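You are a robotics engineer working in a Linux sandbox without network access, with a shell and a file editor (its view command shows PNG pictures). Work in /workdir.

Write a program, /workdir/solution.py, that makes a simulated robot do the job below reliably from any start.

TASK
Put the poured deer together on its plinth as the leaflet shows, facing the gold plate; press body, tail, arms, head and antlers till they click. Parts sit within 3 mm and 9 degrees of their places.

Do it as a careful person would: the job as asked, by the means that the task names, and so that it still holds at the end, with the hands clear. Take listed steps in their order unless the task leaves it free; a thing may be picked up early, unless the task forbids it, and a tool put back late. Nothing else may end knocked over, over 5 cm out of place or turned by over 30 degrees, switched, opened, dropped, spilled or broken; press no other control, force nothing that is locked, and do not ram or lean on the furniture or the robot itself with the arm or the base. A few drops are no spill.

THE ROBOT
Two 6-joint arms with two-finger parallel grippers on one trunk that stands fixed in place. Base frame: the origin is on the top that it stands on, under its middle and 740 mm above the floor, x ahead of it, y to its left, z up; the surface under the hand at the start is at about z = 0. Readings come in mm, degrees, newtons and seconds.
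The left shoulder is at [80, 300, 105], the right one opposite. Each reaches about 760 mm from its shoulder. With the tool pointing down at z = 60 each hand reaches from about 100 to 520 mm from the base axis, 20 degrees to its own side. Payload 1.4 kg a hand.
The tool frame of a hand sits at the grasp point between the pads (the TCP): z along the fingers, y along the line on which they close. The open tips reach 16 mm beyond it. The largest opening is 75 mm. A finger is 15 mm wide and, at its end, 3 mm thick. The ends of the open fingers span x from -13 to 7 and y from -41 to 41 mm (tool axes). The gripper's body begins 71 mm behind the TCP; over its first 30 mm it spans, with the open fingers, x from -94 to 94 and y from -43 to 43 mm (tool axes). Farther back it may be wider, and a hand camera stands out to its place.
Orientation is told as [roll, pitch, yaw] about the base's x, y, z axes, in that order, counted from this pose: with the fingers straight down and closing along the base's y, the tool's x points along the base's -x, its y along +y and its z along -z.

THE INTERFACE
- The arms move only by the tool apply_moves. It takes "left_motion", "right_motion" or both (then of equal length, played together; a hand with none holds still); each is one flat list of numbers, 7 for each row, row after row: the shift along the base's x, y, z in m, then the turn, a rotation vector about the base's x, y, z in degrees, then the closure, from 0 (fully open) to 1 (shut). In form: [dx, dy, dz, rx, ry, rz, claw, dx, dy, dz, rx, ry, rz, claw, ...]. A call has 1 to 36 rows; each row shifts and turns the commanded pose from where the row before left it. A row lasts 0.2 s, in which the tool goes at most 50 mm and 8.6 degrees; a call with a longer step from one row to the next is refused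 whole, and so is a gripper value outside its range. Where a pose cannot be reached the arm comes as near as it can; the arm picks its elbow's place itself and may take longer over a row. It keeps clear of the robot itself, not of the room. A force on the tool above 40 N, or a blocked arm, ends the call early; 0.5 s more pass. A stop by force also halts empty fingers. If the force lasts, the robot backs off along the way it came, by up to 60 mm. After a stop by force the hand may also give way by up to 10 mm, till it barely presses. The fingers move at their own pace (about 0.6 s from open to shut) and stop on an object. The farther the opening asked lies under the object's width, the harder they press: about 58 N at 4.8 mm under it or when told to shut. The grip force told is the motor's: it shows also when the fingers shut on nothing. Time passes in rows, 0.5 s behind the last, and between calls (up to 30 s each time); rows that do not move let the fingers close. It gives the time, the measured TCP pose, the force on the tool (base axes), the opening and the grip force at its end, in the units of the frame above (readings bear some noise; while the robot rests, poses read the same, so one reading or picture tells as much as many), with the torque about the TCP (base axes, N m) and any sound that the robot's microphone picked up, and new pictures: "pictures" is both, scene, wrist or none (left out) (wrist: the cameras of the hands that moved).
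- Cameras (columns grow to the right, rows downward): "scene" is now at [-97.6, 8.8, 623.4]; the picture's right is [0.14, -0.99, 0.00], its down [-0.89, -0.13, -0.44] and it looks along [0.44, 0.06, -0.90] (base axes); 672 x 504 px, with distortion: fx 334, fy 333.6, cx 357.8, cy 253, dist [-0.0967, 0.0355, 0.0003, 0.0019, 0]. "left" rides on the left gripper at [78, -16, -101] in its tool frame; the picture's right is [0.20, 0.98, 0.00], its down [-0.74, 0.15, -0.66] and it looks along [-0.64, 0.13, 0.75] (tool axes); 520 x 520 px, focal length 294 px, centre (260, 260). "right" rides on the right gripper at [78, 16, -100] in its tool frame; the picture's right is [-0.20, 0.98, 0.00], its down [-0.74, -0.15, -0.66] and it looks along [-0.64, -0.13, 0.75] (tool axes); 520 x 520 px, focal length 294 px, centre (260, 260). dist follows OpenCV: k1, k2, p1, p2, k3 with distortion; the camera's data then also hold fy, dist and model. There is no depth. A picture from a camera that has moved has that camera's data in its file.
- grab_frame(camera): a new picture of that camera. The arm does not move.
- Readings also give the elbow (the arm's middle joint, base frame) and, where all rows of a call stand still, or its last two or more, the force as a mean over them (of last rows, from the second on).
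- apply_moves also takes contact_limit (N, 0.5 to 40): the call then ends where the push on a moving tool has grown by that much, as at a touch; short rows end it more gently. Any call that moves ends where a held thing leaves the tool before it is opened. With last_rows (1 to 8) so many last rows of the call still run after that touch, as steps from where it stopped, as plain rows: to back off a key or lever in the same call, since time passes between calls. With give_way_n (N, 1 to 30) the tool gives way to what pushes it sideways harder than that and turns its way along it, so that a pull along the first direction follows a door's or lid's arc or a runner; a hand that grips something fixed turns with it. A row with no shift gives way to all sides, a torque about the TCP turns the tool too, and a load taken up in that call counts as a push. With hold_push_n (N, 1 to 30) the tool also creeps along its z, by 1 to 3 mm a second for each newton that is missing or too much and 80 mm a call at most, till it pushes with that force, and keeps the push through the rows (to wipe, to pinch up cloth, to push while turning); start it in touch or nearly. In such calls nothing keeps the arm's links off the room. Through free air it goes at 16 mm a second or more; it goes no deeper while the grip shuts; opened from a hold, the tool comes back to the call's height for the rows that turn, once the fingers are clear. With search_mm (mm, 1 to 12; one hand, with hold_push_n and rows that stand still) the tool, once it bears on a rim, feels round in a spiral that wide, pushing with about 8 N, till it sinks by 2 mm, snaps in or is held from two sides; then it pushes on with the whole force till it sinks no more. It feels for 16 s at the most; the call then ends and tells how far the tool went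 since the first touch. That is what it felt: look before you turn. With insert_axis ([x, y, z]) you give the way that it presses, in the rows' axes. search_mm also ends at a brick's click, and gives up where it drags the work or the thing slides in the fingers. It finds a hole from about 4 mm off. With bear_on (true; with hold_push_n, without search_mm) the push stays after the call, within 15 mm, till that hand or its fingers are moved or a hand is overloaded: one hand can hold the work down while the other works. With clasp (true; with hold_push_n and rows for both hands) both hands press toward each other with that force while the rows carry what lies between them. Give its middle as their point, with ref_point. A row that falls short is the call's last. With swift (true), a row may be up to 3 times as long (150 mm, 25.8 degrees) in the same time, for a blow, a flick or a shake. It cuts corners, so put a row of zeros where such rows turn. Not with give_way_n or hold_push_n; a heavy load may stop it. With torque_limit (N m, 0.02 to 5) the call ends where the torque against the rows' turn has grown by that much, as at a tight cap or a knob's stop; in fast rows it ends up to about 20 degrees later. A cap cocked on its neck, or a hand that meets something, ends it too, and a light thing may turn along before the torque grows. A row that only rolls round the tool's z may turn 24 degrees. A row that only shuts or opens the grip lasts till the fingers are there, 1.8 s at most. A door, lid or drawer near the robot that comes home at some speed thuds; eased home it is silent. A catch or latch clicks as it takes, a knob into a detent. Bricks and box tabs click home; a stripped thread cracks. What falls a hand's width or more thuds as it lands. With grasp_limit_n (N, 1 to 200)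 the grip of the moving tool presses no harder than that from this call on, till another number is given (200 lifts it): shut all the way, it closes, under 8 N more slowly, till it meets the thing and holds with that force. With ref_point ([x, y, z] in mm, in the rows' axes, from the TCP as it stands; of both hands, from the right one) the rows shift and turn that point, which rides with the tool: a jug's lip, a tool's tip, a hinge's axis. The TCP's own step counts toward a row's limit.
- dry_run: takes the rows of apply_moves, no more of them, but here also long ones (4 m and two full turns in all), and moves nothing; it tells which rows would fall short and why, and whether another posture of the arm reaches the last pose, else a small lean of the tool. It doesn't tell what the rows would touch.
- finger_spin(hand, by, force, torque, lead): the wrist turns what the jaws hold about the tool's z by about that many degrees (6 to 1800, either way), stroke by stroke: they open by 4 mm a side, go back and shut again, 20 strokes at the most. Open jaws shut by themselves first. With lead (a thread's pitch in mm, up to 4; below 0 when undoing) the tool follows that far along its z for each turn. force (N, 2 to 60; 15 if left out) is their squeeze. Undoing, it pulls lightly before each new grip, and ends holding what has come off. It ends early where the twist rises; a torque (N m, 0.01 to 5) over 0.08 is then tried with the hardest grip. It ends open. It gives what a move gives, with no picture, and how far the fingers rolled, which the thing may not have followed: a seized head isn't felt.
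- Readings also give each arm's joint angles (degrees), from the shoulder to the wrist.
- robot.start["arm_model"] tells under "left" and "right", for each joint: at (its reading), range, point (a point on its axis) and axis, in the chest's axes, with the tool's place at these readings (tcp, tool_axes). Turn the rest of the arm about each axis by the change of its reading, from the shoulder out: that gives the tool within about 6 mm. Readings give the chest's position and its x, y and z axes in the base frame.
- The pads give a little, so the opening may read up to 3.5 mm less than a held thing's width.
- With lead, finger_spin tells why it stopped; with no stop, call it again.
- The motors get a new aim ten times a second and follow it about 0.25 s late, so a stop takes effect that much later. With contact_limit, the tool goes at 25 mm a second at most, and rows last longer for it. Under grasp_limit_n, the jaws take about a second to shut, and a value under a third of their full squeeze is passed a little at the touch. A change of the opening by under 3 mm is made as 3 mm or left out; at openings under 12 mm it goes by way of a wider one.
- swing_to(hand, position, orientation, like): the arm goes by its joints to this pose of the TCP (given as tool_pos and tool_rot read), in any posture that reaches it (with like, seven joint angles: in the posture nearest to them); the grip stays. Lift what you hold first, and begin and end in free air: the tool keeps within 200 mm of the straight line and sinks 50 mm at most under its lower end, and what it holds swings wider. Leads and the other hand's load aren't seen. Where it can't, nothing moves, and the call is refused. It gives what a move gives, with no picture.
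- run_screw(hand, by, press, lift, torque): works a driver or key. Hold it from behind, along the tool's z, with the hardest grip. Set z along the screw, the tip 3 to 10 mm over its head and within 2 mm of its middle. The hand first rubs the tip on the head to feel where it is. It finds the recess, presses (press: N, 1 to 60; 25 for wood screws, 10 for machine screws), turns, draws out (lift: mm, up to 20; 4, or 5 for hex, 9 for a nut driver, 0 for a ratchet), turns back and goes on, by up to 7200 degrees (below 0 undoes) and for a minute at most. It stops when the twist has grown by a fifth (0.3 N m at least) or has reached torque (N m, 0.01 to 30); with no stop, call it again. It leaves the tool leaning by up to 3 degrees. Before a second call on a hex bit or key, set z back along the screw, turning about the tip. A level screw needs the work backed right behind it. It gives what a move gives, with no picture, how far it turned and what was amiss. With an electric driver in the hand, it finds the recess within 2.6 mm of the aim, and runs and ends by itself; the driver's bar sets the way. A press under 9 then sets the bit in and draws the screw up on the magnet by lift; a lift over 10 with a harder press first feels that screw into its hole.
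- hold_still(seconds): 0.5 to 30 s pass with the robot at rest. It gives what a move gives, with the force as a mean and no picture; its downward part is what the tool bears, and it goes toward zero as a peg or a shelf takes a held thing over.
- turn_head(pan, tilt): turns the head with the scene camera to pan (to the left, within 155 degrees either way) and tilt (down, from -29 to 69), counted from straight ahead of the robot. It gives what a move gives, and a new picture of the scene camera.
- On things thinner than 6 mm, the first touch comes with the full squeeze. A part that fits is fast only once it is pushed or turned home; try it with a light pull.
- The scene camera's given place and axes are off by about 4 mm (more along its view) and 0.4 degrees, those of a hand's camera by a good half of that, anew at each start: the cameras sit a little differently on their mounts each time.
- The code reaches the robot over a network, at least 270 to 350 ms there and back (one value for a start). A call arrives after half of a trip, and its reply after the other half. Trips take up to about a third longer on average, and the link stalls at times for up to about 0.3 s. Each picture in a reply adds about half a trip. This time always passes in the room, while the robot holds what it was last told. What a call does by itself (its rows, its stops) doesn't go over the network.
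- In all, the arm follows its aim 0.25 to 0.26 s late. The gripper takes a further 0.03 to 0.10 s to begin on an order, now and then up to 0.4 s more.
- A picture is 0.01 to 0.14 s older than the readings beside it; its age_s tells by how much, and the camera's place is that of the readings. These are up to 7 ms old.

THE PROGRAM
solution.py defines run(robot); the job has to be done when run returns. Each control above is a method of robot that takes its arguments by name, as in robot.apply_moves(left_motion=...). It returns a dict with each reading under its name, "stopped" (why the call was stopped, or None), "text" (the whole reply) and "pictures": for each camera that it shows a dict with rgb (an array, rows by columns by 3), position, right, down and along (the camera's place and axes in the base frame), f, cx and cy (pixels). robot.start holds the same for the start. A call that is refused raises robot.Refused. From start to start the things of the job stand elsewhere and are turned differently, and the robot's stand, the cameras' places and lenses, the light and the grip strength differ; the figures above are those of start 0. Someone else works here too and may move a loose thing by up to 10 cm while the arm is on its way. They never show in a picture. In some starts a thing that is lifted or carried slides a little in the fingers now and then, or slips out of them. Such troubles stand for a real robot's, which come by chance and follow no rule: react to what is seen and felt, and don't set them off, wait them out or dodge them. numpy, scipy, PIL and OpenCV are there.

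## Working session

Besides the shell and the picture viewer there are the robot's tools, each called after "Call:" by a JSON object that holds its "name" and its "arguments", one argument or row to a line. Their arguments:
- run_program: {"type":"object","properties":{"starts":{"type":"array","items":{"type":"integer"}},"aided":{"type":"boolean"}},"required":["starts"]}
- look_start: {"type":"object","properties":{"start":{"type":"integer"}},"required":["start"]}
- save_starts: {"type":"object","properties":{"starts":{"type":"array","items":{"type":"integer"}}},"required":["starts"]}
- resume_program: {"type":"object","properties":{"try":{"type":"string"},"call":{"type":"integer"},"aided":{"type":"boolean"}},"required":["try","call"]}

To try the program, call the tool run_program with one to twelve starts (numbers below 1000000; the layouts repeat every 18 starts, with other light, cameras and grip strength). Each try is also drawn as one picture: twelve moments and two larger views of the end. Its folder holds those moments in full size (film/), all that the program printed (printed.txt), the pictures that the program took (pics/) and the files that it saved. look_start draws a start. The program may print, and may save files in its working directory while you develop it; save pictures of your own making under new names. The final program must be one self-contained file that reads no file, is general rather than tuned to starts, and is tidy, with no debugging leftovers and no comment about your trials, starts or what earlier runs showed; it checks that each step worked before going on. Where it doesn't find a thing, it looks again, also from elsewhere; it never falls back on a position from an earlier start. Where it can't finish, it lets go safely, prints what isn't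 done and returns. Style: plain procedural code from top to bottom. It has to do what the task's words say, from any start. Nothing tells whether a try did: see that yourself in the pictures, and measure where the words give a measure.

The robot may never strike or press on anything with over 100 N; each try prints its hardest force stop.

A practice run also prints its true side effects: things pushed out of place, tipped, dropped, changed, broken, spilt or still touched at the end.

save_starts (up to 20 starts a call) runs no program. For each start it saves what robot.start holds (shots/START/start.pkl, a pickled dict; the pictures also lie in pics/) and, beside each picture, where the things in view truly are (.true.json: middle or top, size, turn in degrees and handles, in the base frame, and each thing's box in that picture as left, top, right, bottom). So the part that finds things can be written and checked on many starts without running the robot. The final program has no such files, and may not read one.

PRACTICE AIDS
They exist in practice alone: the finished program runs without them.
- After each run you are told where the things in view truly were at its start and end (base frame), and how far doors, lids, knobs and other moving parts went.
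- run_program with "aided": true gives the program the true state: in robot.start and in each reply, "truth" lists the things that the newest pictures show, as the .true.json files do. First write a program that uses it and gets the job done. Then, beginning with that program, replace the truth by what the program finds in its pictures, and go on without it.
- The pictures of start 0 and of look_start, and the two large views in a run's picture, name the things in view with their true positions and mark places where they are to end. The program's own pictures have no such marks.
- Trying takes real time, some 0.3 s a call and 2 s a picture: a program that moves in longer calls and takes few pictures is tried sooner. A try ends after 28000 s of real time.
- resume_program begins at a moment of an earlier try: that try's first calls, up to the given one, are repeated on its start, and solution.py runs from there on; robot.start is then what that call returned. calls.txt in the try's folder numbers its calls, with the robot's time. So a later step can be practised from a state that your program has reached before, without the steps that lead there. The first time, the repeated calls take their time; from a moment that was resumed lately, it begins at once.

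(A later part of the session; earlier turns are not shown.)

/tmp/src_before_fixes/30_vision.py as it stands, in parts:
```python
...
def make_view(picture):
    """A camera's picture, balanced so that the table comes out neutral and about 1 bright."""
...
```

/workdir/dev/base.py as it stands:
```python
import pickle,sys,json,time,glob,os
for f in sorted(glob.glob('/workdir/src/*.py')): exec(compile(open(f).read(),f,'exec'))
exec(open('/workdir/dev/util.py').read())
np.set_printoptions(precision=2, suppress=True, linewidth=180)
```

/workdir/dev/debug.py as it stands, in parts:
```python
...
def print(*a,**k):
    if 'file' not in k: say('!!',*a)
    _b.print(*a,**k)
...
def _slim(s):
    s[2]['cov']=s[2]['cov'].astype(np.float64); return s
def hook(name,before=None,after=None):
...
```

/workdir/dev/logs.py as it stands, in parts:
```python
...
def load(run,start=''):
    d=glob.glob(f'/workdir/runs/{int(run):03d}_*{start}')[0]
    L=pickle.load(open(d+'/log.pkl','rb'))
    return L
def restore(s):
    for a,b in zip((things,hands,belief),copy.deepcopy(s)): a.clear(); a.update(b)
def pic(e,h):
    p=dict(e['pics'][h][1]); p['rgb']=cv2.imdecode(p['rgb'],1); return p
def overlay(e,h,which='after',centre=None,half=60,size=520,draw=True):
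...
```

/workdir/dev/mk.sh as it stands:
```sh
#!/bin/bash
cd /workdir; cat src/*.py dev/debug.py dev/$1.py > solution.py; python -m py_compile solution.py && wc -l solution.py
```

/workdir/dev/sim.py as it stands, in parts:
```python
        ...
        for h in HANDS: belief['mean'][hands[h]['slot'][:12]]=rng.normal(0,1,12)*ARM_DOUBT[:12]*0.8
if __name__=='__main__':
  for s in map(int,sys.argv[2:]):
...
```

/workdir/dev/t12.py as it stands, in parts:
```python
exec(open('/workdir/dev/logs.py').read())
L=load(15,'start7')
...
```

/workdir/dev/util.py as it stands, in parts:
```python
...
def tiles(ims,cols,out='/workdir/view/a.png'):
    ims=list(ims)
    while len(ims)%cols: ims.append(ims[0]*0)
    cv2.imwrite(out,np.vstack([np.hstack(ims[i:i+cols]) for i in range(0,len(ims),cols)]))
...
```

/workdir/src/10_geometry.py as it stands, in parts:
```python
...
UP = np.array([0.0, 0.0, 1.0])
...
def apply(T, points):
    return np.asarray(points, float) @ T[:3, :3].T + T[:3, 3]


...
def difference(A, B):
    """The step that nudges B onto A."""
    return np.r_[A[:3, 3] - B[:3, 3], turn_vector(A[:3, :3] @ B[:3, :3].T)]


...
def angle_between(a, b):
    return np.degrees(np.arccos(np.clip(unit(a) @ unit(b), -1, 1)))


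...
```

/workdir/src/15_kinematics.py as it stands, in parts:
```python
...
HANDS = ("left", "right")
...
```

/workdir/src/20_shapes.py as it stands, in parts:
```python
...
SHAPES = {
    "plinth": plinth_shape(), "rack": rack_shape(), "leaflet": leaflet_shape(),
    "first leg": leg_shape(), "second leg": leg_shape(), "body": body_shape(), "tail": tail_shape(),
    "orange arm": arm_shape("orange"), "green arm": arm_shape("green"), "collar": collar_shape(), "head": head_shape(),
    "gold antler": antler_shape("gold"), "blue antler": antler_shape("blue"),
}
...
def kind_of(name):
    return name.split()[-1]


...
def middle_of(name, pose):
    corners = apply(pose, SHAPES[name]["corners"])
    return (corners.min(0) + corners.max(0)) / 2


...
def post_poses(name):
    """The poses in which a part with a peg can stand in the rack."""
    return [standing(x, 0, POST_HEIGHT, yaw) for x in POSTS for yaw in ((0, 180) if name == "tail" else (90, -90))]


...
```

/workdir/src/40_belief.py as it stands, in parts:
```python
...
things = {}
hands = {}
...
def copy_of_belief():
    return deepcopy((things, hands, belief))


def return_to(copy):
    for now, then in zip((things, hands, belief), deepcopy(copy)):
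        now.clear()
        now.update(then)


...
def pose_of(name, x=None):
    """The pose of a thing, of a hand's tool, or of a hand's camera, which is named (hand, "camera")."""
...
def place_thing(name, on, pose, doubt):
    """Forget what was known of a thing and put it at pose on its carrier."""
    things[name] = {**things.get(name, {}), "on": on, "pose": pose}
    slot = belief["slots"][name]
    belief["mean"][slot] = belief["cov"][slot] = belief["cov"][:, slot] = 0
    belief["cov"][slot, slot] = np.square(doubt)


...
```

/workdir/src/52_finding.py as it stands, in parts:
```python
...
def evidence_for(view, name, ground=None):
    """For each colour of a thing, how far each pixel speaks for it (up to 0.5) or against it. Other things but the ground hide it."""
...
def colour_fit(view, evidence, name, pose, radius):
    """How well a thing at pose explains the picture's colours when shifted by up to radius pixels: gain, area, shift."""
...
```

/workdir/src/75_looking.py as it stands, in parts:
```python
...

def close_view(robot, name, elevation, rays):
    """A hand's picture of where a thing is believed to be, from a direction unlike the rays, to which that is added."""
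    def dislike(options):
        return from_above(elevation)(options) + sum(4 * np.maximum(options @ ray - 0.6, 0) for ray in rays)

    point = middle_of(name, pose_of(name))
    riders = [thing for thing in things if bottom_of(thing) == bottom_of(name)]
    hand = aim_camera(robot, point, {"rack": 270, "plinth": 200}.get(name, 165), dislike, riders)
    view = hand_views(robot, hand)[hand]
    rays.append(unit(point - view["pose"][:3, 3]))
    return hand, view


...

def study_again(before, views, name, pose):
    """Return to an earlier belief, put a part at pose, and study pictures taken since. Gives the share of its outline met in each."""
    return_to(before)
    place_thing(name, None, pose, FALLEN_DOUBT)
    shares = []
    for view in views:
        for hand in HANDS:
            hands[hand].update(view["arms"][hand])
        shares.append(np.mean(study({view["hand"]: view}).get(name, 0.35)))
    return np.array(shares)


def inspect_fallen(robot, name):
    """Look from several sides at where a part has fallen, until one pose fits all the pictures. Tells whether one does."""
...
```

```bash
cd /workdir && export OMP_NUM_THREADS=1 OPENBLAS_NUM_THREADS=1 && cat > dev/tfall.py <<'E'
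# usage: tfall.py run start name call...   replays inspect_fallen on stored pictures
exec(open('/workdir/dev/logs.py').read())
def replay(L,name,calls,verbose=True,guess=None):
    es=[[e for e in L if e['call']==c][0] for c in calls]; restore(es[0]['before']); things[name]['fallen']=True
    if guess is not None: place_thing(name,None,guess,np.ones(6))
    it=iter(es); used=[]
    def close_view(robot,name,elev,rays):
        e=next(it); h=list(e['pics'])[0]; used.append(e)
        for k in HANDS: hands[k].update({a:e['before'][1][k][a] for a in ('read','width')})
        rays.append(0); return h,{**make_view(pic(e,h)),'pose':pose_of((h,'camera'))}
    g=globals(); g['close_view']=close_view; sa=g.setdefault('_sa',study_again)
    def again(before,views,name,pose):
        r=sa(before,views,name,pose)
        if verbose: print('  again',r.round(2),'up',pose_of(name)[2,:3].round(2),'moved',difference(pose_of(name),pose).round(1))
        return r
    g['study_again']=again; t0=time.time()
    try: ok=inspect_fallen(None,name)
    except StopIteration: ok='out of pictures'
    tr=[(x['centre'],x.get('tilt'),x.get('yaw')) for x in used[-1]['truth'] if kind_of(name) in x['name']]
    print(name,ok,len(used),middle_of(name,pose_of(name)).round(1),'tilt',int(angle_between(pose_of(name)[:3,2],UP)),'low',apply(pose_of(name),SHAPES[name]['corners'])[:,2].min().round(1),tr,f'{time.time()-t0:.0f}s')
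    return used
def picture(used,name,half=40):
    final=copy_of_belief(); ims=[]
    for e in used:
        return_to(final); h=list(e['pics'])[0]
        for k in HANDS: hands[k].update({a:e['before'][1][k][a] for a in ('read','width')})
        ims.append(overlay({**e,'after':copy_of_belief(),'met':{name:1}},h,'after',middle_of(name,pose_of(name)),half,400))
    tiles(ims,min(3,len(ims)))
if __name__=='__main__':
    name=sys.argv[3].replace('_',' '); picture(replay(load(sys.argv[1],'start'+sys.argv[2]),name,list(map(int,sys.argv[4:]))),name)
E
python dev/tfall.py 26 10 gold_antler 579 581 583 587 589 591 593
```

```text
gold antler False 2 [ 331.8 -167.7   61.5] tilt 0 low 34.9 [([347.0, 39.0, 8.0], 61, 107.0), ([377.0, -282.0, 61.0], 0, 27.0)] 0s
```

```bash
cd /workdir && export OMP_NUM_THREADS=1 OPENBLAS_NUM_THREADS=1 && python dev/tfall.py 26 10 head 449 451 455 458; sed -n 270,280p runs/026_start10/out.txt | cut -c1-150; sed -n 320,345p runs/026_start10/out.txt | cut -c1-150
```

```text
  again [0.85 0.93 0.91] up [ 0.01 -0.    1.  ] moved [ 0.4 -0.1 -0.6 -0.2 -0.4  0.4]
  again [0.46 0.35 0.56] up [ 0.67  0.2  -0.72] moved [ 0.1 -0.1  3.7 -1.2  4.7  0.2]
  again [0.35 0.57 0.66] up [-0.6   0.05 -0.8 ] moved [ 0.5 -3.7  0.3 15.7  5.1 -4.9]
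  again [0.35 0.47 0.47] up [ 0.58  0.16 -0.8 ] moved [ 0.4  0.5  1.4 -3.8  7.2  1.6]
head True 3 [326.6 107.9  22.7] tilt 0 low -0.5 [([327.0, 110.0, 23.0], 0, -174.0)] 31s
[475] look l head:70
[475] look l 
[475] plan head left to body 6.3 pad [ 1. -4. 20.] tilt 14 15 0s
[478] look l left:95 head:90
[480] look l head:81 left:88
[483] look l head:75 left:69
[490] grip head [ 0.5 -0.1  0.1  0.1  0.1 -0.1] 54.1 52.1
[492] look l head:80
[492] plan head left to body 6.1 pad [ 1. -4. 20.] tilt 14 15 0s
[494] look l head:74 plin:81 body:77 orar:88 coll:84 tail:60
[496] look l head:64 plin:83 orar:80 body:77 coll:67 tail:70
[552] look l head:79 left:82 plin:78 orar:82 body:68 coll:78 sele:75 grar:89 file:74
[555] look r right:95 goan:98 blan:100 rack:91
[557] look r right:88 blan:100 goan:91 rack:93
[557] plan gold antler left to right 17.4 pad [-1. -0. 10.] tilt 15  6s
[561] look l left:89 plin:94 grar:83 goan:89 body:70 file:76 head:88 sele:80 tail:67 rack:96
[564] look l left:70 plin:93 goan:85 grar:83 body:82 file:56 sele:77 rack:97
[567] grip gold antler [ 0.2 -0.1 -1.2  0.  -0.   0.1] 13.8 13.3
[569] look l plin:93 goan:83 grar:74 body:73 file:62 sele:77 tail:61 head:92 rack:99
[569] plan gold antler None
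[570] above [-0.5 -1.  18.2 -0.3  0.3 -0.2]
[572]   ~ stopped in row 9 (left hand): touch
[572] down [-0.9  1.2 -0.4  0.3  0.3 -0. ] F [-0.4, 0.9, -0.6]
[574] seek gold antler
[576] look l left:87
[579] look r right:91 blan:97 rack:94
[579] look r right:91 blan:100 rack:95
[581] look r right:98 blan:100 rack:97
[581] look r right:98 blan:100 rack:97
[583] look r right:98 blan:100 rack:96
[583] look r right:98 blan:99 rack:96
[587] look r right:99 blan:100 rack:94
[587] look r right:99 blan:100 rack:94
[589] look r right:98 blan:100 rack:88
[589] look r right:98 blan:100 rack:89
[591] look r right:98 blan:100 rack:97
[591] look r right:98 blan:100 rack:97
```

```bash
cd /workdir && dev/mk.sh drop
```

```text
2544 solution.py
```

Call:
{"name": "run_program", "arguments": {
  "starts": [6,8,9,12,13,16],
  "aided": true
}}

```text
start 6: the program ran to its end; ended at 2907 s after 940 calls; force stops 1, the hardest at 40 N; side effects: none; picture: runs/028_start6/film.png
truly, at the start (base frame, mm): figure plinth middle [225.0, -42.0, 32.0], turned -116.0 degrees; deer leg middle [305.0, 167.0, 18.0], turned -95.0 degrees; deer leg middle [434.0, 150.0, 18.0], turned 103.0 degrees; bell collar middle [351.0, -142.0, 6.0], turned 58.0 degrees; deer body middle [126.0, 112.0, 37.0], turned 154.0 degrees; deer head middle [465.0, 358.0, 23.0], turned 85.0 degrees; deer tail middle [449.0, -139.0, 51.0], turned -81.0 degrees; deer arm middle [307.0, 80.0, 10.0], turned -12.0 degrees; antler middle [431.0, -99.0, 61.0], turned -171.0 degrees; deer arm middle [468.0, -341.0, 10.0], turned -77.0 degrees; antler middle [450.0, -224.0, 61.0], turned 9.0 degrees; figure parts rack middle [445.0, -140.0, 22.0], turned -81.0 degrees; deer leaflet middle [645.0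, 31.0, 133.0], turned -100.0 degrees
truly, at the end (base frame, mm): figure plinth middle [226.0, -41.0, 32.0], turned -114.0 degrees; deer leg middle [232.0, -26.0, 32.0], turned -125.0 degrees; deer leg middle [219.0, -57.0, 32.0], turned 28.0 degrees; bell collar middle [222.0, -39.0, 106.0], turned 65.0 degrees; deer body middle [230.0, -43.0, 87.0], turned -114.0 degrees; deer head middle [222.0, -40.0, 135.0], turned -113.0 degrees; deer arm middle [212.0, -74.0, 89.0], turned -113.0 degrees; antler middle [-28.0, -136.0, 6.0], turned 91.0 degrees; deer arm middle [240.0, -8.0, 89.0], turned -114.0 degrees; antler middle [450.0, -224.0, 61.0], turned 8.0 degrees
first leg: the first leg has slipped out of the left hand
body: the body has slipped out of the right hand
body: the body has slipped out of the right hand
tail: the tail has slipped out of the right hand
orange arm: the orange arm is not where it should be
orange arm: the orange arm has slipped out of the right hand
collar: the collar has slipped out of the right hand
head: the head has slipped out of the left hand
gold antler: the fingers missed the gold antler
gold antler: the gold antler has slipped out of the right hand
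gold antler: the gold antler is nowhere to be seen
gold antler: the gold antler is nowhere to be seen
gold antler: the gold antler is nowhere to be seen
gold antler: the gold antler is nowhere to be seen
gold antler: the gold antler is nowhere to be seen
Stopping: the gold antler could not be brought home.
Not done: gold antler, blue antler.

start 8: the program ran to its end; ended at 1146 s after 357 calls; force stops 0; side effects: none; picture: runs/028_start8/film.png
truly, at the start (base frame, mm): figure plinth middle [371.0, 162.0, 32.0], turned 173.0 degrees; deer leg middle [293.0, 345.0, 18.0], turned 11.0 degrees; bell collar middle [326.0, 263.0, 6.0], turned 120.0 degrees; deer body middle [470.0, 365.0, 37.0], turned -139.0 degrees; deer head middle [223.0, 134.0, 23.0], turned 82.0 degrees; deer tail middle [319.0, -25.0, 51.0], turned -93.0 degrees; deer arm middle [487.0, 220.0, 10.0], turned 134.0 degrees; antler middle [310.0, 17.0, 61.0], turned 177.0 degrees; deer arm middle [465.0, -14.0, 10.0], turned -129.0 degrees; antler middle [304.0, -109.0, 61.0], turned -3.0 degrees; figure parts rack middle [315.0, -25.0, 22.0], turned -93.0 degrees; deer leaflet middle [656.0, 103.0, 133.0], turned -91.0 degrees
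truly, at the end (base frame, mm): figure plinth middle [371.0, 157.0, 32.0], turned 169.0 degrees; deer leg middle [354.0, 160.0, 32.0], turned -4.0 degrees; deer leg middle [388.0, 154.0, 32.0], turned 41.0 degrees; bell collar middle [326.0, 263.0, 6.0], turned 120.0 degrees; deer body middle [370.0, 152.0, 87.0], turned 169.0 degrees; deer head middle [223.0, 134.0, 23.0], turned 82.0 degrees; deer tail middle [407.0, 34.0, 8.0], turned 5.0 degrees; deer arm middle [487.0, 220.0, 10.0], turned 134.0 degrees; antler middle [310.0, 17.0, 61.0], turned 177.0 degrees; deer arm middle [465.0, -14.0, 10.0], turned -129.0 degrees; antler middle [304.0, -109.0, 61.0], turned -3.0 degrees
first leg: the first leg has slipped out of the left hand
body: the body has slipped out of the left hand
tail: the tail has slipped out of the left hand
tail: the tail is not where it should be
tail: no camera gets a free view
tail: no camera gets a free view
tail: no camera gets a free view
tail: no camera gets a free view
tail: no camera gets a free view
Stopping: the tail could not be brought home.
Not done: tail, orange arm, green arm, collar, head, gold antler, blue antler.

start 9: the program ran to its end; ended at 762 s after 167 calls; force stops 0; side effects: none; picture: runs/028_start9/film.png
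truly, at the start (base frame, mm): figure plinth middle [437.0, -113.0, 32.0], turned -169.0 degrees; deer leg middle [220.0, 50.0, 18.0], turned -104.0 degrees; deer leg middle [341.0, 265.0, 18.0], turned 139.0 degrees; bell collar middle [333.0, -71.0, 6.0], turned 121.0 degrees; deer body middle [136.0, 30.0, 37.0], turned -9.0 degrees; deer head middle [387.0, 101.0, 23.0], turned 158.0 degrees; deer tail middle [367.0, -308.0, 51.0], turned -114.0 degrees; deer arm middle [226.0, -335.0, 10.0], turned 143.0 degrees; antler middle [374.0, -265.0, 61.0], turned 156.0 degrees; deer arm middle [318.0, -149.0, 10.0], turned -44.0 degrees; antler middle [322.0, -380.0, 61.0], turned -24.0 degrees; figure parts rack middle [363.0, -307.0, 22.0], turned -114.0 degrees; deer leaflet middle [624.0, -101.0, 133.0], turned -91.0 degrees
truly, at the end (base frame, mm): figure plinth middle [437.0, -113.0, 32.0], turned -169.0 degrees; deer leg middle [220.0, 50.0, 18.0], turned -104.0 degrees; deer leg middle [341.0, 265.0, 18.0], turned 139.0 degrees; bell collar middle [333.0, -71.0, 6.0], turned 121.0 degrees; deer body middle [136.0, 30.0, 37.0], turned -9.0 degrees; deer head middle [387.0, 101.0, 23.0], turned 158.0 degrees; deer tail middle [367.0, -308.0, 51.0], turned -114.0 degrees; deer arm middle [226.0, -335.0, 10.0], turned 143.0 degrees; antler middle [374.0, -265.0, 61.0], turned 156.0 degrees; deer arm middle [318.0, -149.0, 10.0], turned -44.0 degrees; antler middle [322.0, -380.0, 61.0], turned -24.0 degrees; figure parts rack middle [363.0, -307.0, 22.0], turned -114.0 degrees
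Stopping: the tail is nowhere to be seen.
Not done: first leg, second leg, body, tail, orange arm, green arm, collar, head, gold antler, blue antler.

start 12: the program ran to its end; ended at 737 s after 254 calls; force stops 0; side effects: none; picture: runs/028_start12/film.png
truly, at the start (base frame, mm): figure plinth middle [156.0, -13.0, 32.0], turned -129.0 degrees; deer leg middle [362.0, -12.0, 18.0], turned 74.0 degrees; deer leg middle [318.0, 244.0, 18.0], turned -179.0 degrees; bell collar middle [172.0, -237.0, 6.0], turned 86.0 degrees; deer body middle [221.0, 177.0, 37.0], turned -109.0 degrees; deer head middle [414.0, 275.0, 23.0], turned 144.0 degrees; deer tail middle [385.0, -221.0, 51.0], turned -101.0 degrees; deer arm middle [408.0, 73.0, 10.0], turned 78.0 degrees; antler middle [382.0, -178.0, 61.0], turned 169.0 degrees; deer arm middle [260.0, -161.0, 10.0], turned -92.0 degrees; antler middle [357.0, -301.0, 61.0], turned -11.0 degrees; figure parts rack middle [381.0, -221.0, 22.0], turned -101.0 degrees; deer leaflet middle [598.0, -53.0, 133.0], turned -85.0 degrees
truly, at the end (base frame, mm): figure plinth middle [156.0, -13.0, 32.0], turned -129.0 degrees; deer leg middle [166.0, 0.0, 32.0], turned 38.0 degrees; deer leg middle [145.0, -26.0, 32.0], turned 144.0 degrees; bell collar middle [172.0, -237.0, 6.0], turned 86.0 degrees; deer body middle [160.0, -16.0, 87.0], turned -129.0 degrees; deer head middle [414.0, 275.0, 23.0], turned 144.0 degrees; deer tail middle [225.0, -27.0, 8.0], turned 117.0 degrees; deer arm middle [408.0, 73.0, 10.0], turned 78.0 degrees; deer arm middle [260.0, -161.0, 10.0], turned -92.0 degrees; antler middle [357.0, -301.0, 61.0], turned -11.0 degrees; figure parts rack middle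 [381.0, -221.0, 22.0], turned -101.0 degrees; deer leaflet middle [598.0, -53.0, 133.0], turned -85.0 degrees
first leg: the first leg has slipped out of the right hand
tail: the tail has slipped out of the right hand
tail: there is no way to take hold of the tail
tail: a move was refused: row 2 steps farther than a row can; nothing moved
tail: a move was refused: row 2 steps farther than a row can; nothing moved
tail: a move was refused: row 2 steps farther than a row can; nothing moved
tail: a move was refused: row 2 steps farther than a row can; nothing moved
tail: a move was refused: row 2 steps farther than a row can; nothing moved
Stopping: the tail could not be brought home.
The hands could not be cleared: a move was refused: row 2 steps farther than a row can; nothing moved.
Not done: tail, orange arm, green arm, collar, head, gold antler, blue antler.

start 13: the program ran to its end; ended at 3550 s after 1240 calls; force stops 0; side effects: none; picture: runs/028_start13/film.png
truly, at the start (base frame, mm): figure plinth middle [403.0, 187.0, 32.0], turned -145.0 degrees; deer leg middle [317.0, 10.0, 18.0], turned 46.0 degrees; deer leg middle [336.0, 315.0, 18.0], turned 42.0 degrees; bell collar middle [221.0, 19.0, 6.0], turned -144.0 degrees; deer body middle [156.0, 180.0, 37.0], turned -125.0 degrees; deer head middle [248.0, 179.0, 23.0], turned 92.0 degrees; deer tail middle [377.0, -147.0, 51.0], turned -105.0 degrees; deer arm middle [483.0, -141.0, 10.0], turned 19.0 degrees; antler middle [377.0, -104.0, 61.0], turned 165.0 degrees; deer arm middle [270.0, -195.0, 10.0], turned -169.0 degrees; antler middle [344.0, -225.0, 61.0], turned -15.0 degrees; figure parts rack middle [373.0, -146.0, 22.0], turned -105.0 degrees; deer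 leaflet middle [612.0, 200.0, 133.0], turned -94.0 degrees
truly, at the end (base frame, mm): figure plinth middle [403.0, 183.0, 32.0], turned -142.0 degrees; deer leg middle [390.0, 173.0, 32.0], turned -8.0 degrees; bell collar middle [401.0, 187.0, 106.0], turned 36.0 degrees; deer body middle [407.0, 180.0, 87.0], turned -142.0 degrees; deer head middle [401.0, 187.0, 136.0], turned -141.0 degrees; deer tail middle [424.0, 157.0, 74.0], turned -143.0 degrees; deer arm middle [375.0, 161.0, 89.0], turned -143.0 degrees; antler middle [389.0, 171.0, 176.0], turned -141.0 degrees; antler middle [420.0, 197.0, 175.0], turned -140.0 degrees
first leg: the first leg has slipped out of the left hand
body: the body has slipped out of the left hand
tail: the tail has slipped out of the right hand
tail: there is no way to take hold of the tail
tail: the tail has slipped out of the right hand
orange arm: the orange arm has slipped out of the right hand
green arm: the green arm has slipped out of the left hand
green arm: the green arm has slipped out of the left hand
collar: the collar has slipped out of the left hand
head: the head has slipped out of the left hand
gold antler: the gold antler has slipped out of the left hand
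blue antler: the blue antler has slipped out of the right hand
blue antler: the blue antler has slipped out of the right hand
The deer is put together.

start 16: the program ran to its end; ended at 2963 s after 1179 calls; force stops 0; side effects: none; picture: runs/028_start16/film.png
truly, at the start (base frame, mm): figure plinth middle [394.0, 94.0, 32.0], turned -90.0 degrees; deer leg middle [188.0, 263.0, 18.0], turned 22.0 degrees; deer leg middle [392.0, 335.0, 18.0], turned 98.0 degrees; bell collar middle [429.0, -28.0, 6.0], turned -48.0 degrees; deer body middle [381.0, 202.0, 37.0], turned -2.0 degrees; deer head middle [454.0, 451.0, 23.0], turned 99.0 degrees; deer tail middle [287.0, -172.0, 51.0], turned -79.0 degrees; deer arm middle [288.0, 213.0, 10.0], turned 149.0 degrees; antler middle [268.0, -133.0, 61.0], turned -169.0 degrees; deer arm middle [225.0, 115.0, 10.0], turned -4.0 degrees; antler middle [292.0, -256.0, 61.0], turned 11.0 degrees; figure parts rack middle [283.0, -173.0, 22.0], turned -79.0 degrees; deer leaflet middle [625.0, 50.0, 133.0], turned -97.0 degrees
truly, at the end (base frame, mm): figure plinth middle [396.0, 98.0, 32.0], turned -81.0 degrees; deer leg middle [394.0, 114.0, 32.0], turned 151.0 degrees; deer leg middle [399.0, 81.0, 32.0], turned -61.0 degrees; bell collar middle [392.0, 97.0, 106.0], turned 96.0 degrees; deer body middle [401.0, 98.0, 87.0], turned -82.0 degrees; deer head middle [392.0, 97.0, 135.0], turned -80.0 degrees; deer arm middle [401.0, 62.0, 89.0], turned -82.0 degrees; antler middle [364.0, -119.0, 5.0], turned -79.0 degrees; deer arm middle [391.0, 133.0, 89.0], turned -82.0 degrees; antler middle [292.0, -256.0, 61.0], turned 10.0 degrees; figure parts rack middle [284.0, -172.0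, 22.0], turned -80.0 degrees
first leg: the first leg has slipped out of the right hand
first leg: the first leg is not where it should be
second leg: the second leg is not where it should be
body: the body has slipped out of the left hand
tail: the tail has slipped out of the right hand
tail: the right arm stopped on its way: out of reach
orange arm: the orange arm has slipped out of the left hand
orange arm: the orange arm does not go in
orange arm: the orange arm does not go in
orange arm: the orange arm has slipped out of the right hand
collar: the collar has slipped out of the left hand
head: the left arm stopped on its way: stopped in row 8 (left hand): the held thing left the tool; the commanded pose is now the measured one
head: the head has slipped out of the left hand
head: the body is not where it should be
gold antler: the gold antler has slipped out of the right hand
gold antler: no camera gets a free view
gold antler: no camera gets a free view
gold antler: no camera gets a free view
gold antler: no camera gets a free view
gold antler: no camera gets a free view
Stopping: the gold antler could not be brought home.
Not done: gold antler, blue antler.
```

```bash
cd /workdir; for s in 6 8 12 13 16; do echo == $s; grep -E "DROP|FALLEN" runs/028_start$s/out.txt | sed 's/truth//; s/np.float64//g' | cut -c1-170 | awk '{k=$2 $3 $4 $5; if (k==p) n++; else n=0; p=k; if (n<2) print}' | head -22; done
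```

```text
== 6
[54] DROP first leg from [282.   97.7  51.4] up [ 0. -0.  1.]
[66] FALLEN first leg True [316.1 146.5  15.8] up [0.03, -1.0, -0.03] tilt 91 low 0.3 None  [([323.0, 149.0, 15.0], 94, 91.0)] 12s
[76] FALLEN first leg True [316.  146.2  15.9] up [0.99, 0.16, -0.05] tilt 92 low 0.4 None  [([323.0, 149.0, 15.0], 94, 91.0)] 13s
[187] DROP body from [216.2 -40.9  93.2] up [ 0. -0.  1.]
[211] FALLEN body False [214.2 -46.9  77.2] up [0.23, -0.03, -0.97] tilt 166 low 37.6 None  [([222.0, -47.0, 97.0], 11, -97.0)] 190s
[225] FALLEN body False [203.1 -46.   76.1] up [-0.17, -0.01, -0.99] tilt 170 low 37.2 None  [([222.0, -47.0, 97.0], 11, -96.0)] 221s
[241] FALLEN body True [197.7 -47.1  91.6] up [-0.05, 0.12, 0.99] tilt 7 low 53.7 None  [([208.0, -44.0, 94.0], 7, -47.0)] 154s
[267] FALLEN body True [113.9 -58.2  36.6] up [0.0, -0.0, 1.0] tilt 0 low 0.1 None  [([123.0, -58.0, 37.0], 0, -93.0)] 27s
[314] DROP tail from [249.8 -55.9  83.5] up [ 0. -0.  1.]
[336] FALLEN tail False [ 383.2 -134.6  143.5] up [-0.47, 0.87, 0.12] tilt 82 low 134.3 None  [] 65s
[344] FALLEN tail True [320.9 -22.8   7.4] up [-0.31, 0.95, 0.04] tilt 87 low -0.8 None  [([330.0, -22.0, 8.0], 90, -25.0)] 16s
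[468] DROP orange arm from [236.9  81.4 153.7] up [-0.7  0.7 -0. ]
[480] FALLEN orange arm True [527.9 102.6  10.4] up [-0.18, 0.98, -0.13] tilt 97 low 0.2 None  [([539.0, 109.0, 10.0], 97, -144.0)] 9s
[490] FALLEN orange arm True [528.  102.8  11.3] up [-0.17, 0.98, -0.12] tilt 96 low 1.2 None  [([539.0, 109.0, 10.0], 97, -144.0)] 8s
[605] DROP collar from [254.5 -91.4 106.2] up [-0.  -0.1  1. ]
[617] FALLEN collar False [254.2 -88.    6. ] up [0.0, 0.0, 1.0] tilt 0 low 0.0 None  [] 0s
[632] FALLEN collar True [ 373.1 -211.3   16.4] up [-0.84, 0.55, 0.0] tilt 89 low 0.5 None  [([386.0, -210.0, 14.0], 90, -48.0)] 15s
[696] DROP head from [392.7 133.5  91.1] up [-0.2  0.   1. ]
[708] FALLEN head True [328.9 172.4  22.3] up [-0.0, 0.01, 1.0] tilt 0 low -0.8 None  [([338.0, 173.0, 23.0], 0, 23.0)] 30s
[718] FALLEN head True [329.1 172.2  22.3] up [-0.0, 0.01, 1.0] tilt 0 low -0.8 None  [([338.0, 173.0, 23.0], 0, 23.0)] 28s
[803] DROP gold antler from [219.8 -55.  210.8] up [-0. -0.  1.]
[815] FALLEN gold antler False [216.5 -62.2   7.4] up [0.0, 1.0, 0.1] tilt 84 low 0.0 None  [] 1s
== 8
[61] FALLEN tail False [ 544.  -258.4  136.7] up [0.52, 0.51, 0.69] tilt 46 low 122.6 None  [] 39s
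[74] FALLEN tail True [324.1 -28.8  50. ] up [0.15, 0.2, 0.97] tilt 14 low 34.1 None  [([319.0, -25.0, 51.0], 3, -93.0)] 30s
[97] DROP first leg from [316.3 304.9  46.1] up [ 0. -0.  1.]
[111] FALLEN first leg True [347.7 316.5  15.7] up [-0.23, -0.97, -0.07] tilt 93 low -0.0 None  [([344.0, 320.0, 15.0], 94, 122.0)] 11s
[213] DROP body from [447.  256.   58.6] up [0. 0. 1.]
[227] FALLEN body True [444.6 241.4  36.2] up [0.0, -0.01, 1.0] tilt 0 low -0.4 None  [([439.0, 243.0, 37.0], 0, -166.0)] 35s
[291] DROP tail from [345.7  52.1 140.4] up [-0.1  0.2  1. ]
[307] FALLEN tail True [411.2  29.5  13.2] up [0.02, -0.69, -0.73] tilt 136 low -0.7 None  [([407.0, 34.0, 8.0], 92, 5.0)] 11s
[329] FALLEN tail False [371.4  -4.8 112.1] up [-0.19, 0.77, 0.61] tilt 52 low 98.9 None  [] 87s
== 12
[64] DROP first leg from [297.6   6.8  47.2] up [-0.  0.  1.]
[76] FALLEN first leg True [235.  -29.1  15.3] up [0.99, 0.11, -0.05] tilt 93 low -0.3 None  [([239.0, -29.0, 15.0], 94, 121.0)] 11s
[84] FALLEN first leg True [235.8 -29.8  15.3] up [-0.53, 0.85, -0.07] tilt 93 low -0.5 None  [([239.0, -29.0, 15.0], 94, 121.0)] 11s
[206] DROP tail from [213.9 -48.   99.5] up [-0.1  0.   1. ]
[222] FALLEN tail True [221.2 -28.7  12. ] up [0.63, -0.68, -0.37] tilt 111 low 0.5 None  [([225.0, -27.0, 8.0], 84, 117.0)] 42s
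[238] FALLEN tail True [220.  -27.9   8.6] up [0.91, 0.4, 0.06] tilt 86 low -0.3 None  [([225.0, -27.0, 8.0], 84, 117.0)] 51s
== 13
[64] FALLEN tail False [ 359.4 -508.8   40.5] up [0.0, -0.93, 0.37] tilt 68 low 31.8 None  [] 2s
[74] FALLEN tail True [ 367.8 -148.2   51.1] up [-0.09, 0.09, 0.99] tilt 7 low 35.2 None  [([376.0, -147.0, 51.0], 6, -105.0)] 21s
[93] DROP first leg from [341.  271.   53.7] up [ 0. -0.  1.]
[107] FALLEN first leg True [375.2 284.1  17.6] up [-0.0, 0.01, 1.0] tilt 0 low -0.5 None  [([383.0, 284.0, 18.0], 0, 91.0)] 16s
[187] DROP body from [373.7 146.3  95.8] up [0.  0.2 1. ]
[204] FALLEN body True [356.6  -8.6  28.6] up [0.01, -0.91, -0.41] tilt 114 low -1.4 None  [([362.0, -11.0, 20.0], 114, 166.0)] 32s
[301] DROP tail from [390.3 -52.6 105.2] up [-0.1  0.3  0.9]
[323] FALLEN tail False [548.9 -64.8 156.2] up [-0.71, 0.7, -0.13] tilt 97 low 147.5 None  [] 60s
[330] FALLEN tail True [429.1  96.1   8.4] up [0.84, -0.55, -0.04] tilt 92 low -0.4 None  [([437.0, 96.0, 7.0], 81, -166.0)] 11s
[342] FALLEN tail True [429.   95.7   8.3] up [0.17, -0.97, 0.15] tilt 81 low 0.1 None  [([437.0, 96.0, 7.0], 81, -166.0)] 13s
[386] FALLEN tail False [359.1 175.2  57.4] up [-0.89, -0.22, 0.4] tilt 66 low 47.1 None  [] 77s
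[405] FALLEN tail False [ 657.8 -510.3   80.7] up [0.64, -0.76, -0.09] tilt 95 low 71.7 None  [] 34s
[412] FALLEN tail False [546.2 412.9   9.6] up [0.96, 0.0, 0.29] tilt 73 low 0.0 None  [] 1s
[428] FALLEN tail False [365.4 243.5 171.8] up [-0.18, -0.75, 0.64] tilt 50 low 161.3 None  [] 51s
[442] FALLEN tail False [343.3 275.4 144.8] up [-0.07, 0.98, 0.16] tilt 80 low 136.0 None  [] 42s
[451] FALLEN tail True [475.1 -10.3   8. ] up [0.32, -0.93, 0.16] tilt 81 low -0.3 None  [([483.0, -10.0, 7.0], 81, 82.0)] 12s
[590] DROP orange arm from [ 359.9 -170.4  151.9] up [-0.6  0.7  0.4]
[605] FALLEN orange arm True [ 452.5 -242.1   10. ] up [-0.18, 0.98, -0.12] tilt 96 low -0.2 None  [([466.0, -239.0, 10.0], 97, -127.0)] 10s
[688] FALLEN green arm True [420.7  50.3  10. ] up [-0.09, -0.99, -0.05] tilt 92 low 0.1 None  [([430.0, 52.0, 10.0], 93, -174.0)] 12s
[696] FALLEN green arm True [420.7  50.3  10.1] up [-0.1, -0.99, -0.05] tilt 92 low 0.1 None  [([430.0, 52.0, 10.0], 93, -174.0)] 12s
[875] DROP collar from [345.1  95.5 113.3] up [-0.   0.1  1. ]
[889] FALLEN collar True [362.2  85.7   5.3] up [-0.03, 0.01, 1.0] tilt 1 low -1.1 None  [([372.0, 86.0, 6.0], 180, -172.0)] 16s
== 16
[56] DROP first leg from [253.4 232.8  39.1] up [-0. -0.  1.]
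[69] FALLEN first leg True [225.9 162.3  15.7] up [0.99, -0.16, -0.07] tilt 93 low -0.1 None  [([229.0, 161.0, 15.0], 94, -166.0)] 13s
[77] FALLEN first leg True [225.9 162.1  15.4] up [0.98, -0.2, -0.07] tilt 94 low -0.4 None  [([229.0, 161.0, 15.0], 94, -166.0)] 10s
[221] DROP body from [389.5 154.7  80.6] up [-0. -0.  1.]
[233] FALLEN body True [325.2 286.7  30.8] up [-0.0, 0.99, -0.14] tilt 97 low -1.2 None  [([331.0, 290.0, 29.0], 98, 169.0)] 40s
[241] FALLEN body True [325.4 287.2  30.9] up [-0.01, 0.99, -0.13] tilt 97 low -1.2 None  [([331.0, 290.0, 29.0], 98, 169.0)] 41s
[308] DROP tail from [413.2   2.8 106.8] up [0. 0. 1.]
[328] FALLEN tail False [355.   27.5 164.5] up [-0.62, 0.19, -0.77] tilt 139 low 150.7 None  [] 78s
[342] FALLEN tail False [315.9  57.6 170.3] up [0.1, -0.12, 0.99] tilt 9 low 154.9 None  [] 51s
[355] FALLEN tail True [415.1  21.4   7.3] up [0.52, 0.86, 0.0] tilt 89 low -1.0 None  [([416.0, 21.0, 8.0], 92, 19.0)] 40s
[515] DROP orange arm from [277.  214.7  63.9] up [-0.   0.9 -0.4]
[527] FALLEN orange arm True [297.8 156.2  13. ] up [-0.93, 0.02, -0.36] tilt 110 low -2.1 None  [([300.0, 157.0, 15.0], 110, -62.0)] 11s
[535] FALLEN orange arm True [297.7 156.3  13.3] up [-0.93, -0.01, -0.36] tilt 110 low -1.8 None  [([300.0, 157.0, 15.0], 110, -62.0)] 10s
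[948] DROP collar from [435.2 -31.5  78.4] up [ 0.1 -0.   1. ]
[963] FALLEN collar True [432.7 -32.7   5.7] up [-0.0, -0.01, 1.0] tilt 0 low -0.5 None  [([434.0, -34.0, 6.0], 180, 134.0)] 12s
[1032] FALLEN head True [446.6 390.8  22.3] up [-0.0, 0.01, 1.0] tilt 0 low -0.8 None  [([449.0, 388.0, 23.0], 0, 67.0)] 30s
[1142] DROP gold antler from [380.6  71.3 235.4] up [-0.   0.1  1. ]
```

```bash
cd /workdir && export OMP_NUM_THREADS=1 OPENBLAS_NUM_THREADS=1; grep -n -A14 "seek tail" runs/028_start9/out.txt | head -40 | cut -c1-140; grep -A9 "seek tail" runs/028_start8/out.txt | head -10 | cut -c1-140; grep -A9 "seek tail" runs/028_start13/out.txt | head -10 | cut -c1-140
```

```text
31:[37] seek tail
32-[39] look r right:97 blan:98 rack:70
33-[39] look r right:97 blan:98 rack:70
34-[41] look r right:93 blan:99 orar:97 rack:87
35-[41] look r right:93 blan:97 orar:97 rack:86
36-[43] look r right:96 blan:100 orar:96 rack:83
37-[43] look r right:96 orar:94 blan:100 rack:78
38-[45] look r right:94 blan:100 orar:98 rack:84
39-[45] look r right:94 blan:100 orar:98 rack:84
40-[49] look r right:97 blan:98 rack:69
41-[49] look r right:97 blan:100 rack:70
42-[51] look r right:93 blan:100 orar:97 rack:87
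43-[51] look r right:94 blan:94 orar:97 rack:85
44-[53] look r right:95 blan:100 orar:94 rack:81
45-[53] look r right:95 orar:96 blan:100 rack:77
--
48:[55] seek tail
49-[61]   again tail [0.35, 0.35, 0.35] up [-0.73, -0.06, 0.68] moved [0. 0. 0. 0. 0. 0.]
50-[61]   again tail [0.5, 0.35, 0.35] up [0.49, 0.66, -0.57] moved [ 0.5 -2.4  4.5 -3.9 -6.3 -3.3]
51-[63]   again tail [0.35, 0.35, 0.35, 0.35] up [-0.27, 0.84, 0.47] moved [0. 0. 0. 0. 0. 0.]
52-[65]   again tail [0.35, 0.35, 0.35, 0.35] up [-0.59, 0.8, 0.05] moved [0. 0. 0. 0. 0. 0.]
53-[65]   again tail [0.35, 0.35, 0.35, 0.35] up [0.15, 0.99, 0.08] moved [0. 0. 0. 0. 0. 0.]
54-[65]   again tail [0.35, 0.35, 0.35, 0.35] up [0.25, 0.25, 0.93] moved [0. 0. 0. 0. 0. 0.]
55-[65]   again tail [0.35, 0.35, 0.35, 0.35] up [0.37, -0.22, 0.9] moved [0. 0. 0. 0. 0. 0.]
56-[67]   again tail [0.35, 0.35, 0.35, 0.35] up [0.84, -0.05, 0.54] moved [0. 0. 0. 0. 0. 0.]
57-[67]   again tail [0.35, 0.35, 0.35, 0.56] up [0.82, -0.45, -0.35] moved [ 0.1  0.2 -0.2  2.1 -2.9 -4.5]
58-[67]   again tail [0.35, 0.35, 0.35, 0.52] up [-0.04, 0.92, -0.38] moved [ 0.9  0.5 -0.7 -1.6  2.5  4.9]
59-[67]   again tail [0.35, 0.35, 0.35, 0.53] up [-0.68, 0.6, -0.42] moved [ 0.4  0.6  1.  -2.8 -0.6  9.7]
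60-[67] FALLEN tail False [ 273.7 -327.4  186.2] up [0.82, -0.45, -0.35] tilt 110 low 175.1 None truth [] 54s
61-[75]   again tail [0.35, 0.35, 0.35] up [0.2, 0.98, 0.01] moved [0. 0. 0. 0. 0. 0.]
62-[75]   again tail [0.35, 0.35, 0.35] up [0.94, 0.03, -0.33] moved [0. 0. 0. 0. 0. 0.]
[35] seek tail
[37] look r right:92 blan:100 grar:98 rack:74
[37] look r right:91 blan:100 grar:98 tail:82 rack:75
[39] look r right:94 grar:98 tail:90 blan:100 rack:67
[39] look r right:95 grar:97 blan:100 rack:63
[41] look r right:91 blan:97 rack:92
[45] look r right:93 blan:100 grar:96 rack:74
[45] look r right:93 blan:100 grar:96 tail:87 rack:76
[47] look r right:95 grar:95 blan:100 tail:85 rack:72
[47] look r right:95 grar:95 blan:100 rack:66
[37] seek tail
[39] look r right:95 grar:96 blan:100 orar:100 rack:83
[39] look r right:95 grar:96 blan:100 orar:100 rack:84
[41] look r right:96 orar:100 grar:98 blan:100 rack:71
[41] look r right:96 orar:100 grar:98 blan:100 rack:72
[43] look r right:86 grar:93 blan:98 rack:94
[43] look r right:86 grar:93 blan:100 rack:95
[45] look r right:95 grar:96 orar:100 tail:90 blan:87 rack:80
[45] look r right:95 grar:97 orar:99 rack:73
[49] look r right:95 grar:95 blan:99 orar:100 rack:82
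```

```bash
cd /workdir && export OMP_NUM_THREADS=1 OPENBLAS_NUM_THREADS=1; cat > /tmp/a.py <<'E'
exec(open('/workdir/dev/logs.py').read())
ims=[]
for s,calls in ((9,(39,41,43)),(8,(37,39,41)),(13,(39,41,43))):
    L=load(28,f'start{s}')
    for c in calls:
        e=[e for e in L if e['call']==c][-1]; restore(e['after']); h=list(e['pics'])[0]
        v={**make_view(pic(e,h)),'pose':pose_of((h,'camera'))}
        ev=evidence_for(v,'tail','rack'); rack=pose_of('rack')
        print(s,c,[round(2*f[0]/f[1],2) for f in (colour_fit(v,ev,'tail',rack@p,2) for p in post_poses('tail'))],things['tail']['pose'][:2,3].round(),sorted(n for n in things if things[n]['on']=='rack'))
        ims.append(overlay(e,h,'after',rack[:3,3]+(0,0,50),110,400))
tiles(ims,3)
E
python /tmp/a.py
```

```text
9 39 [np.float64(-0.08), np.float64(-0.14), np.float64(-0.91), np.float64(-0.8), np.float64(-0.59), np.float64(-0.29), np.float64(-0.92), np.float64(-0.88), np.float64(-0.07), np.float64(-0.07)] [-84.   0.] ['blue antler', 'tail']
9 41 [np.float64(-0.13), np.float64(-0.23), np.float64(-0.98), np.float64(-0.97), np.float64(-0.53), np.float64(-0.11), np.float64(-0.18), np.float64(-0.05), -inf, -inf] [42.  0.] ['blue antler', 'tail']
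9 43 [np.float64(0.04), np.float64(-0.04), np.float64(-0.95), np.float64(-0.92), np.float64(-0.88), np.float64(-0.26), np.float64(-1.0), np.float64(-0.99), np.float64(-1.0), np.float64(-0.99)] [-84.   0.] ['blue antler', 'tail']
8 37 [np.float64(-0.08), np.float64(-0.25), np.float64(-0.96), np.float64(-0.96), np.float64(-0.46), np.float64(0.04), np.float64(-0.83), np.float64(-0.44), np.float64(-0.07), np.float64(-0.07)] [0. 0.] ['blue antler', 'tail']
8 39 [np.float64(0.03), np.float64(-0.13), np.float64(-0.99), np.float64(-0.95), np.float64(-0.78), np.float64(-0.52), np.float64(-1.0), np.float64(-0.97), np.float64(-0.0), np.float64(-0.09)] [-84.   0.] ['blue antler', 'tail']
8 41 [np.float64(-0.19), np.float64(-0.16), np.float64(-1.0), np.float64(-1.0), -inf, -inf, -inf, -inf, -inf, -inf] [-84.   0.] ['blue antler', 'tail']
13 39 [np.float64(-0.11), np.float64(-0.26), np.float64(-0.85), np.float64(-0.88), np.float64(-0.53), np.float64(-0.15), np.float64(-0.85), np.float64(-0.91), np.float64(-0.12), np.float64(-0.23)] [-84.   0.] ['blue antler', 'tail']
13 41 [np.float64(-0.02), np.float64(-0.15), np.float64(-1.0), np.float64(-0.99), np.float64(-0.46), np.float64(-0.18), -inf, -inf, -inf, -inf] [-84.   0.] ['blue antler', 'tail']
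13 43 [np.float64(-0.15), np.float64(-0.13), np.float64(-0.99), np.float64(-1.0), np.float64(-0.03), np.float64(0.0), -inf, -inf, -inf, -inf] [0. 0.] ['blue antler', 'tail']
```

View /workdir/view/a.png

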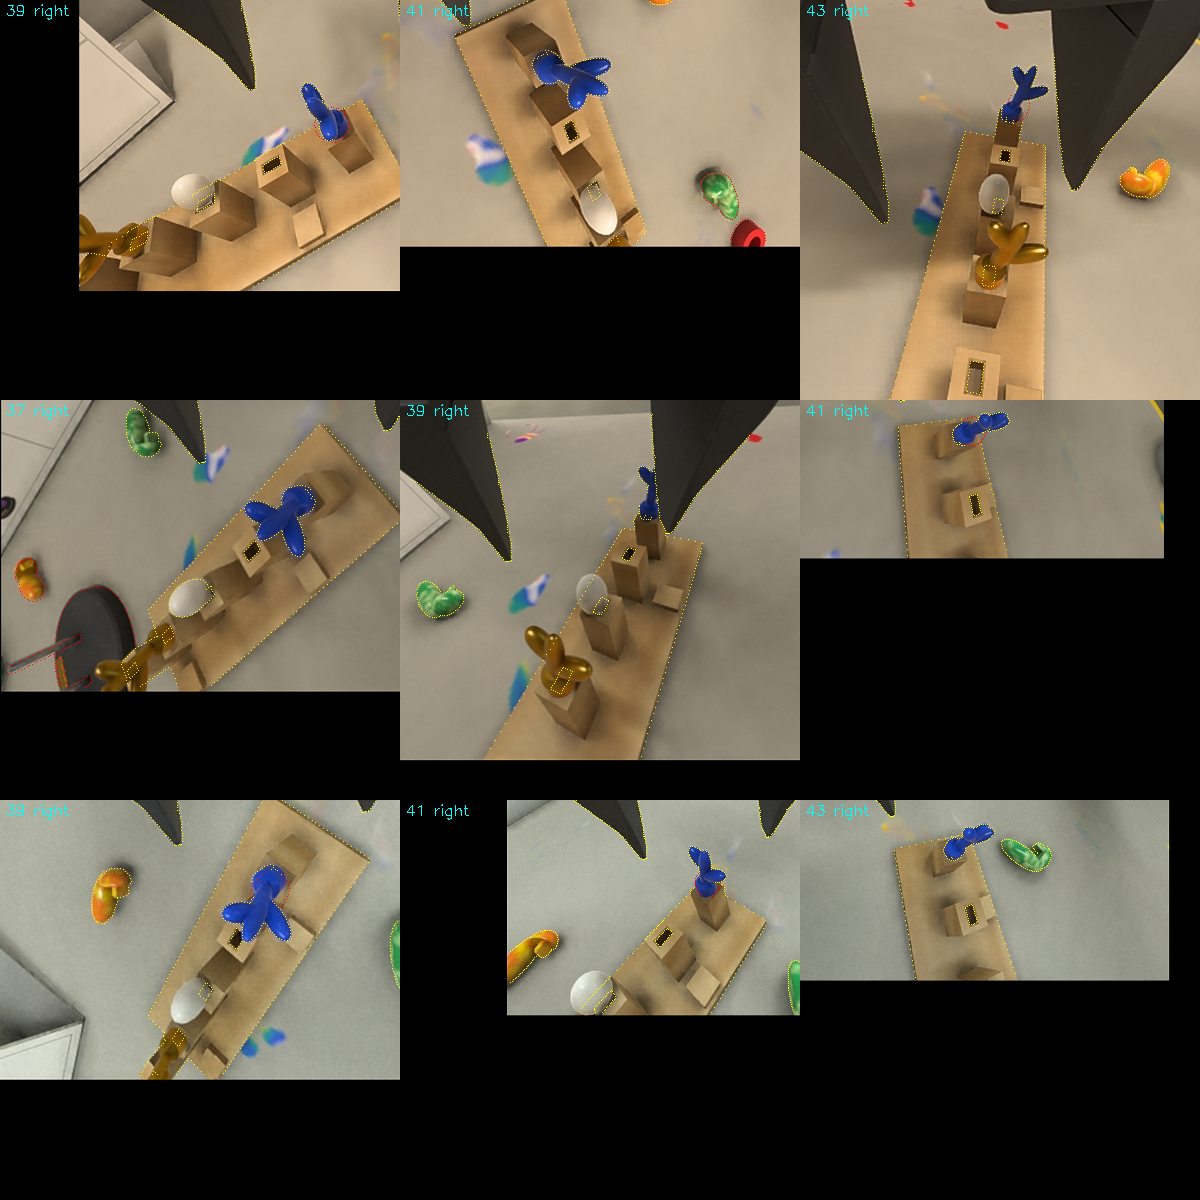

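```bash
cd /workdir && export OMP_NUM_THREADS=1 OPENBLAS_NUM_THREADS=1; cat > /tmp/a.py <<'E'
exec(open('/workdir/dev/logs.py').read())
ims=[]
for s,ok,at in ((6,344,(320.9,-22.8,7.4)),(8,307,(411,31,8)),(12,222,(220,-28,8)),(13,330,(429,96,8)),(16,355,(415,21,7))):
    L=[e for e in load(28,f'start{s}') if e.get('fallen') and e['call']<=ok][-3:]
    col=[]
    for e in L:
        h=list(e['pics'])[0]; col.append(overlay(e,h,'after',np.array(at),32,240,False))
    ims.append(col)
tiles([c[i] for i in range(3) for c in ims],5)
E
python /tmp/a.py
```

```text
(no output)
```

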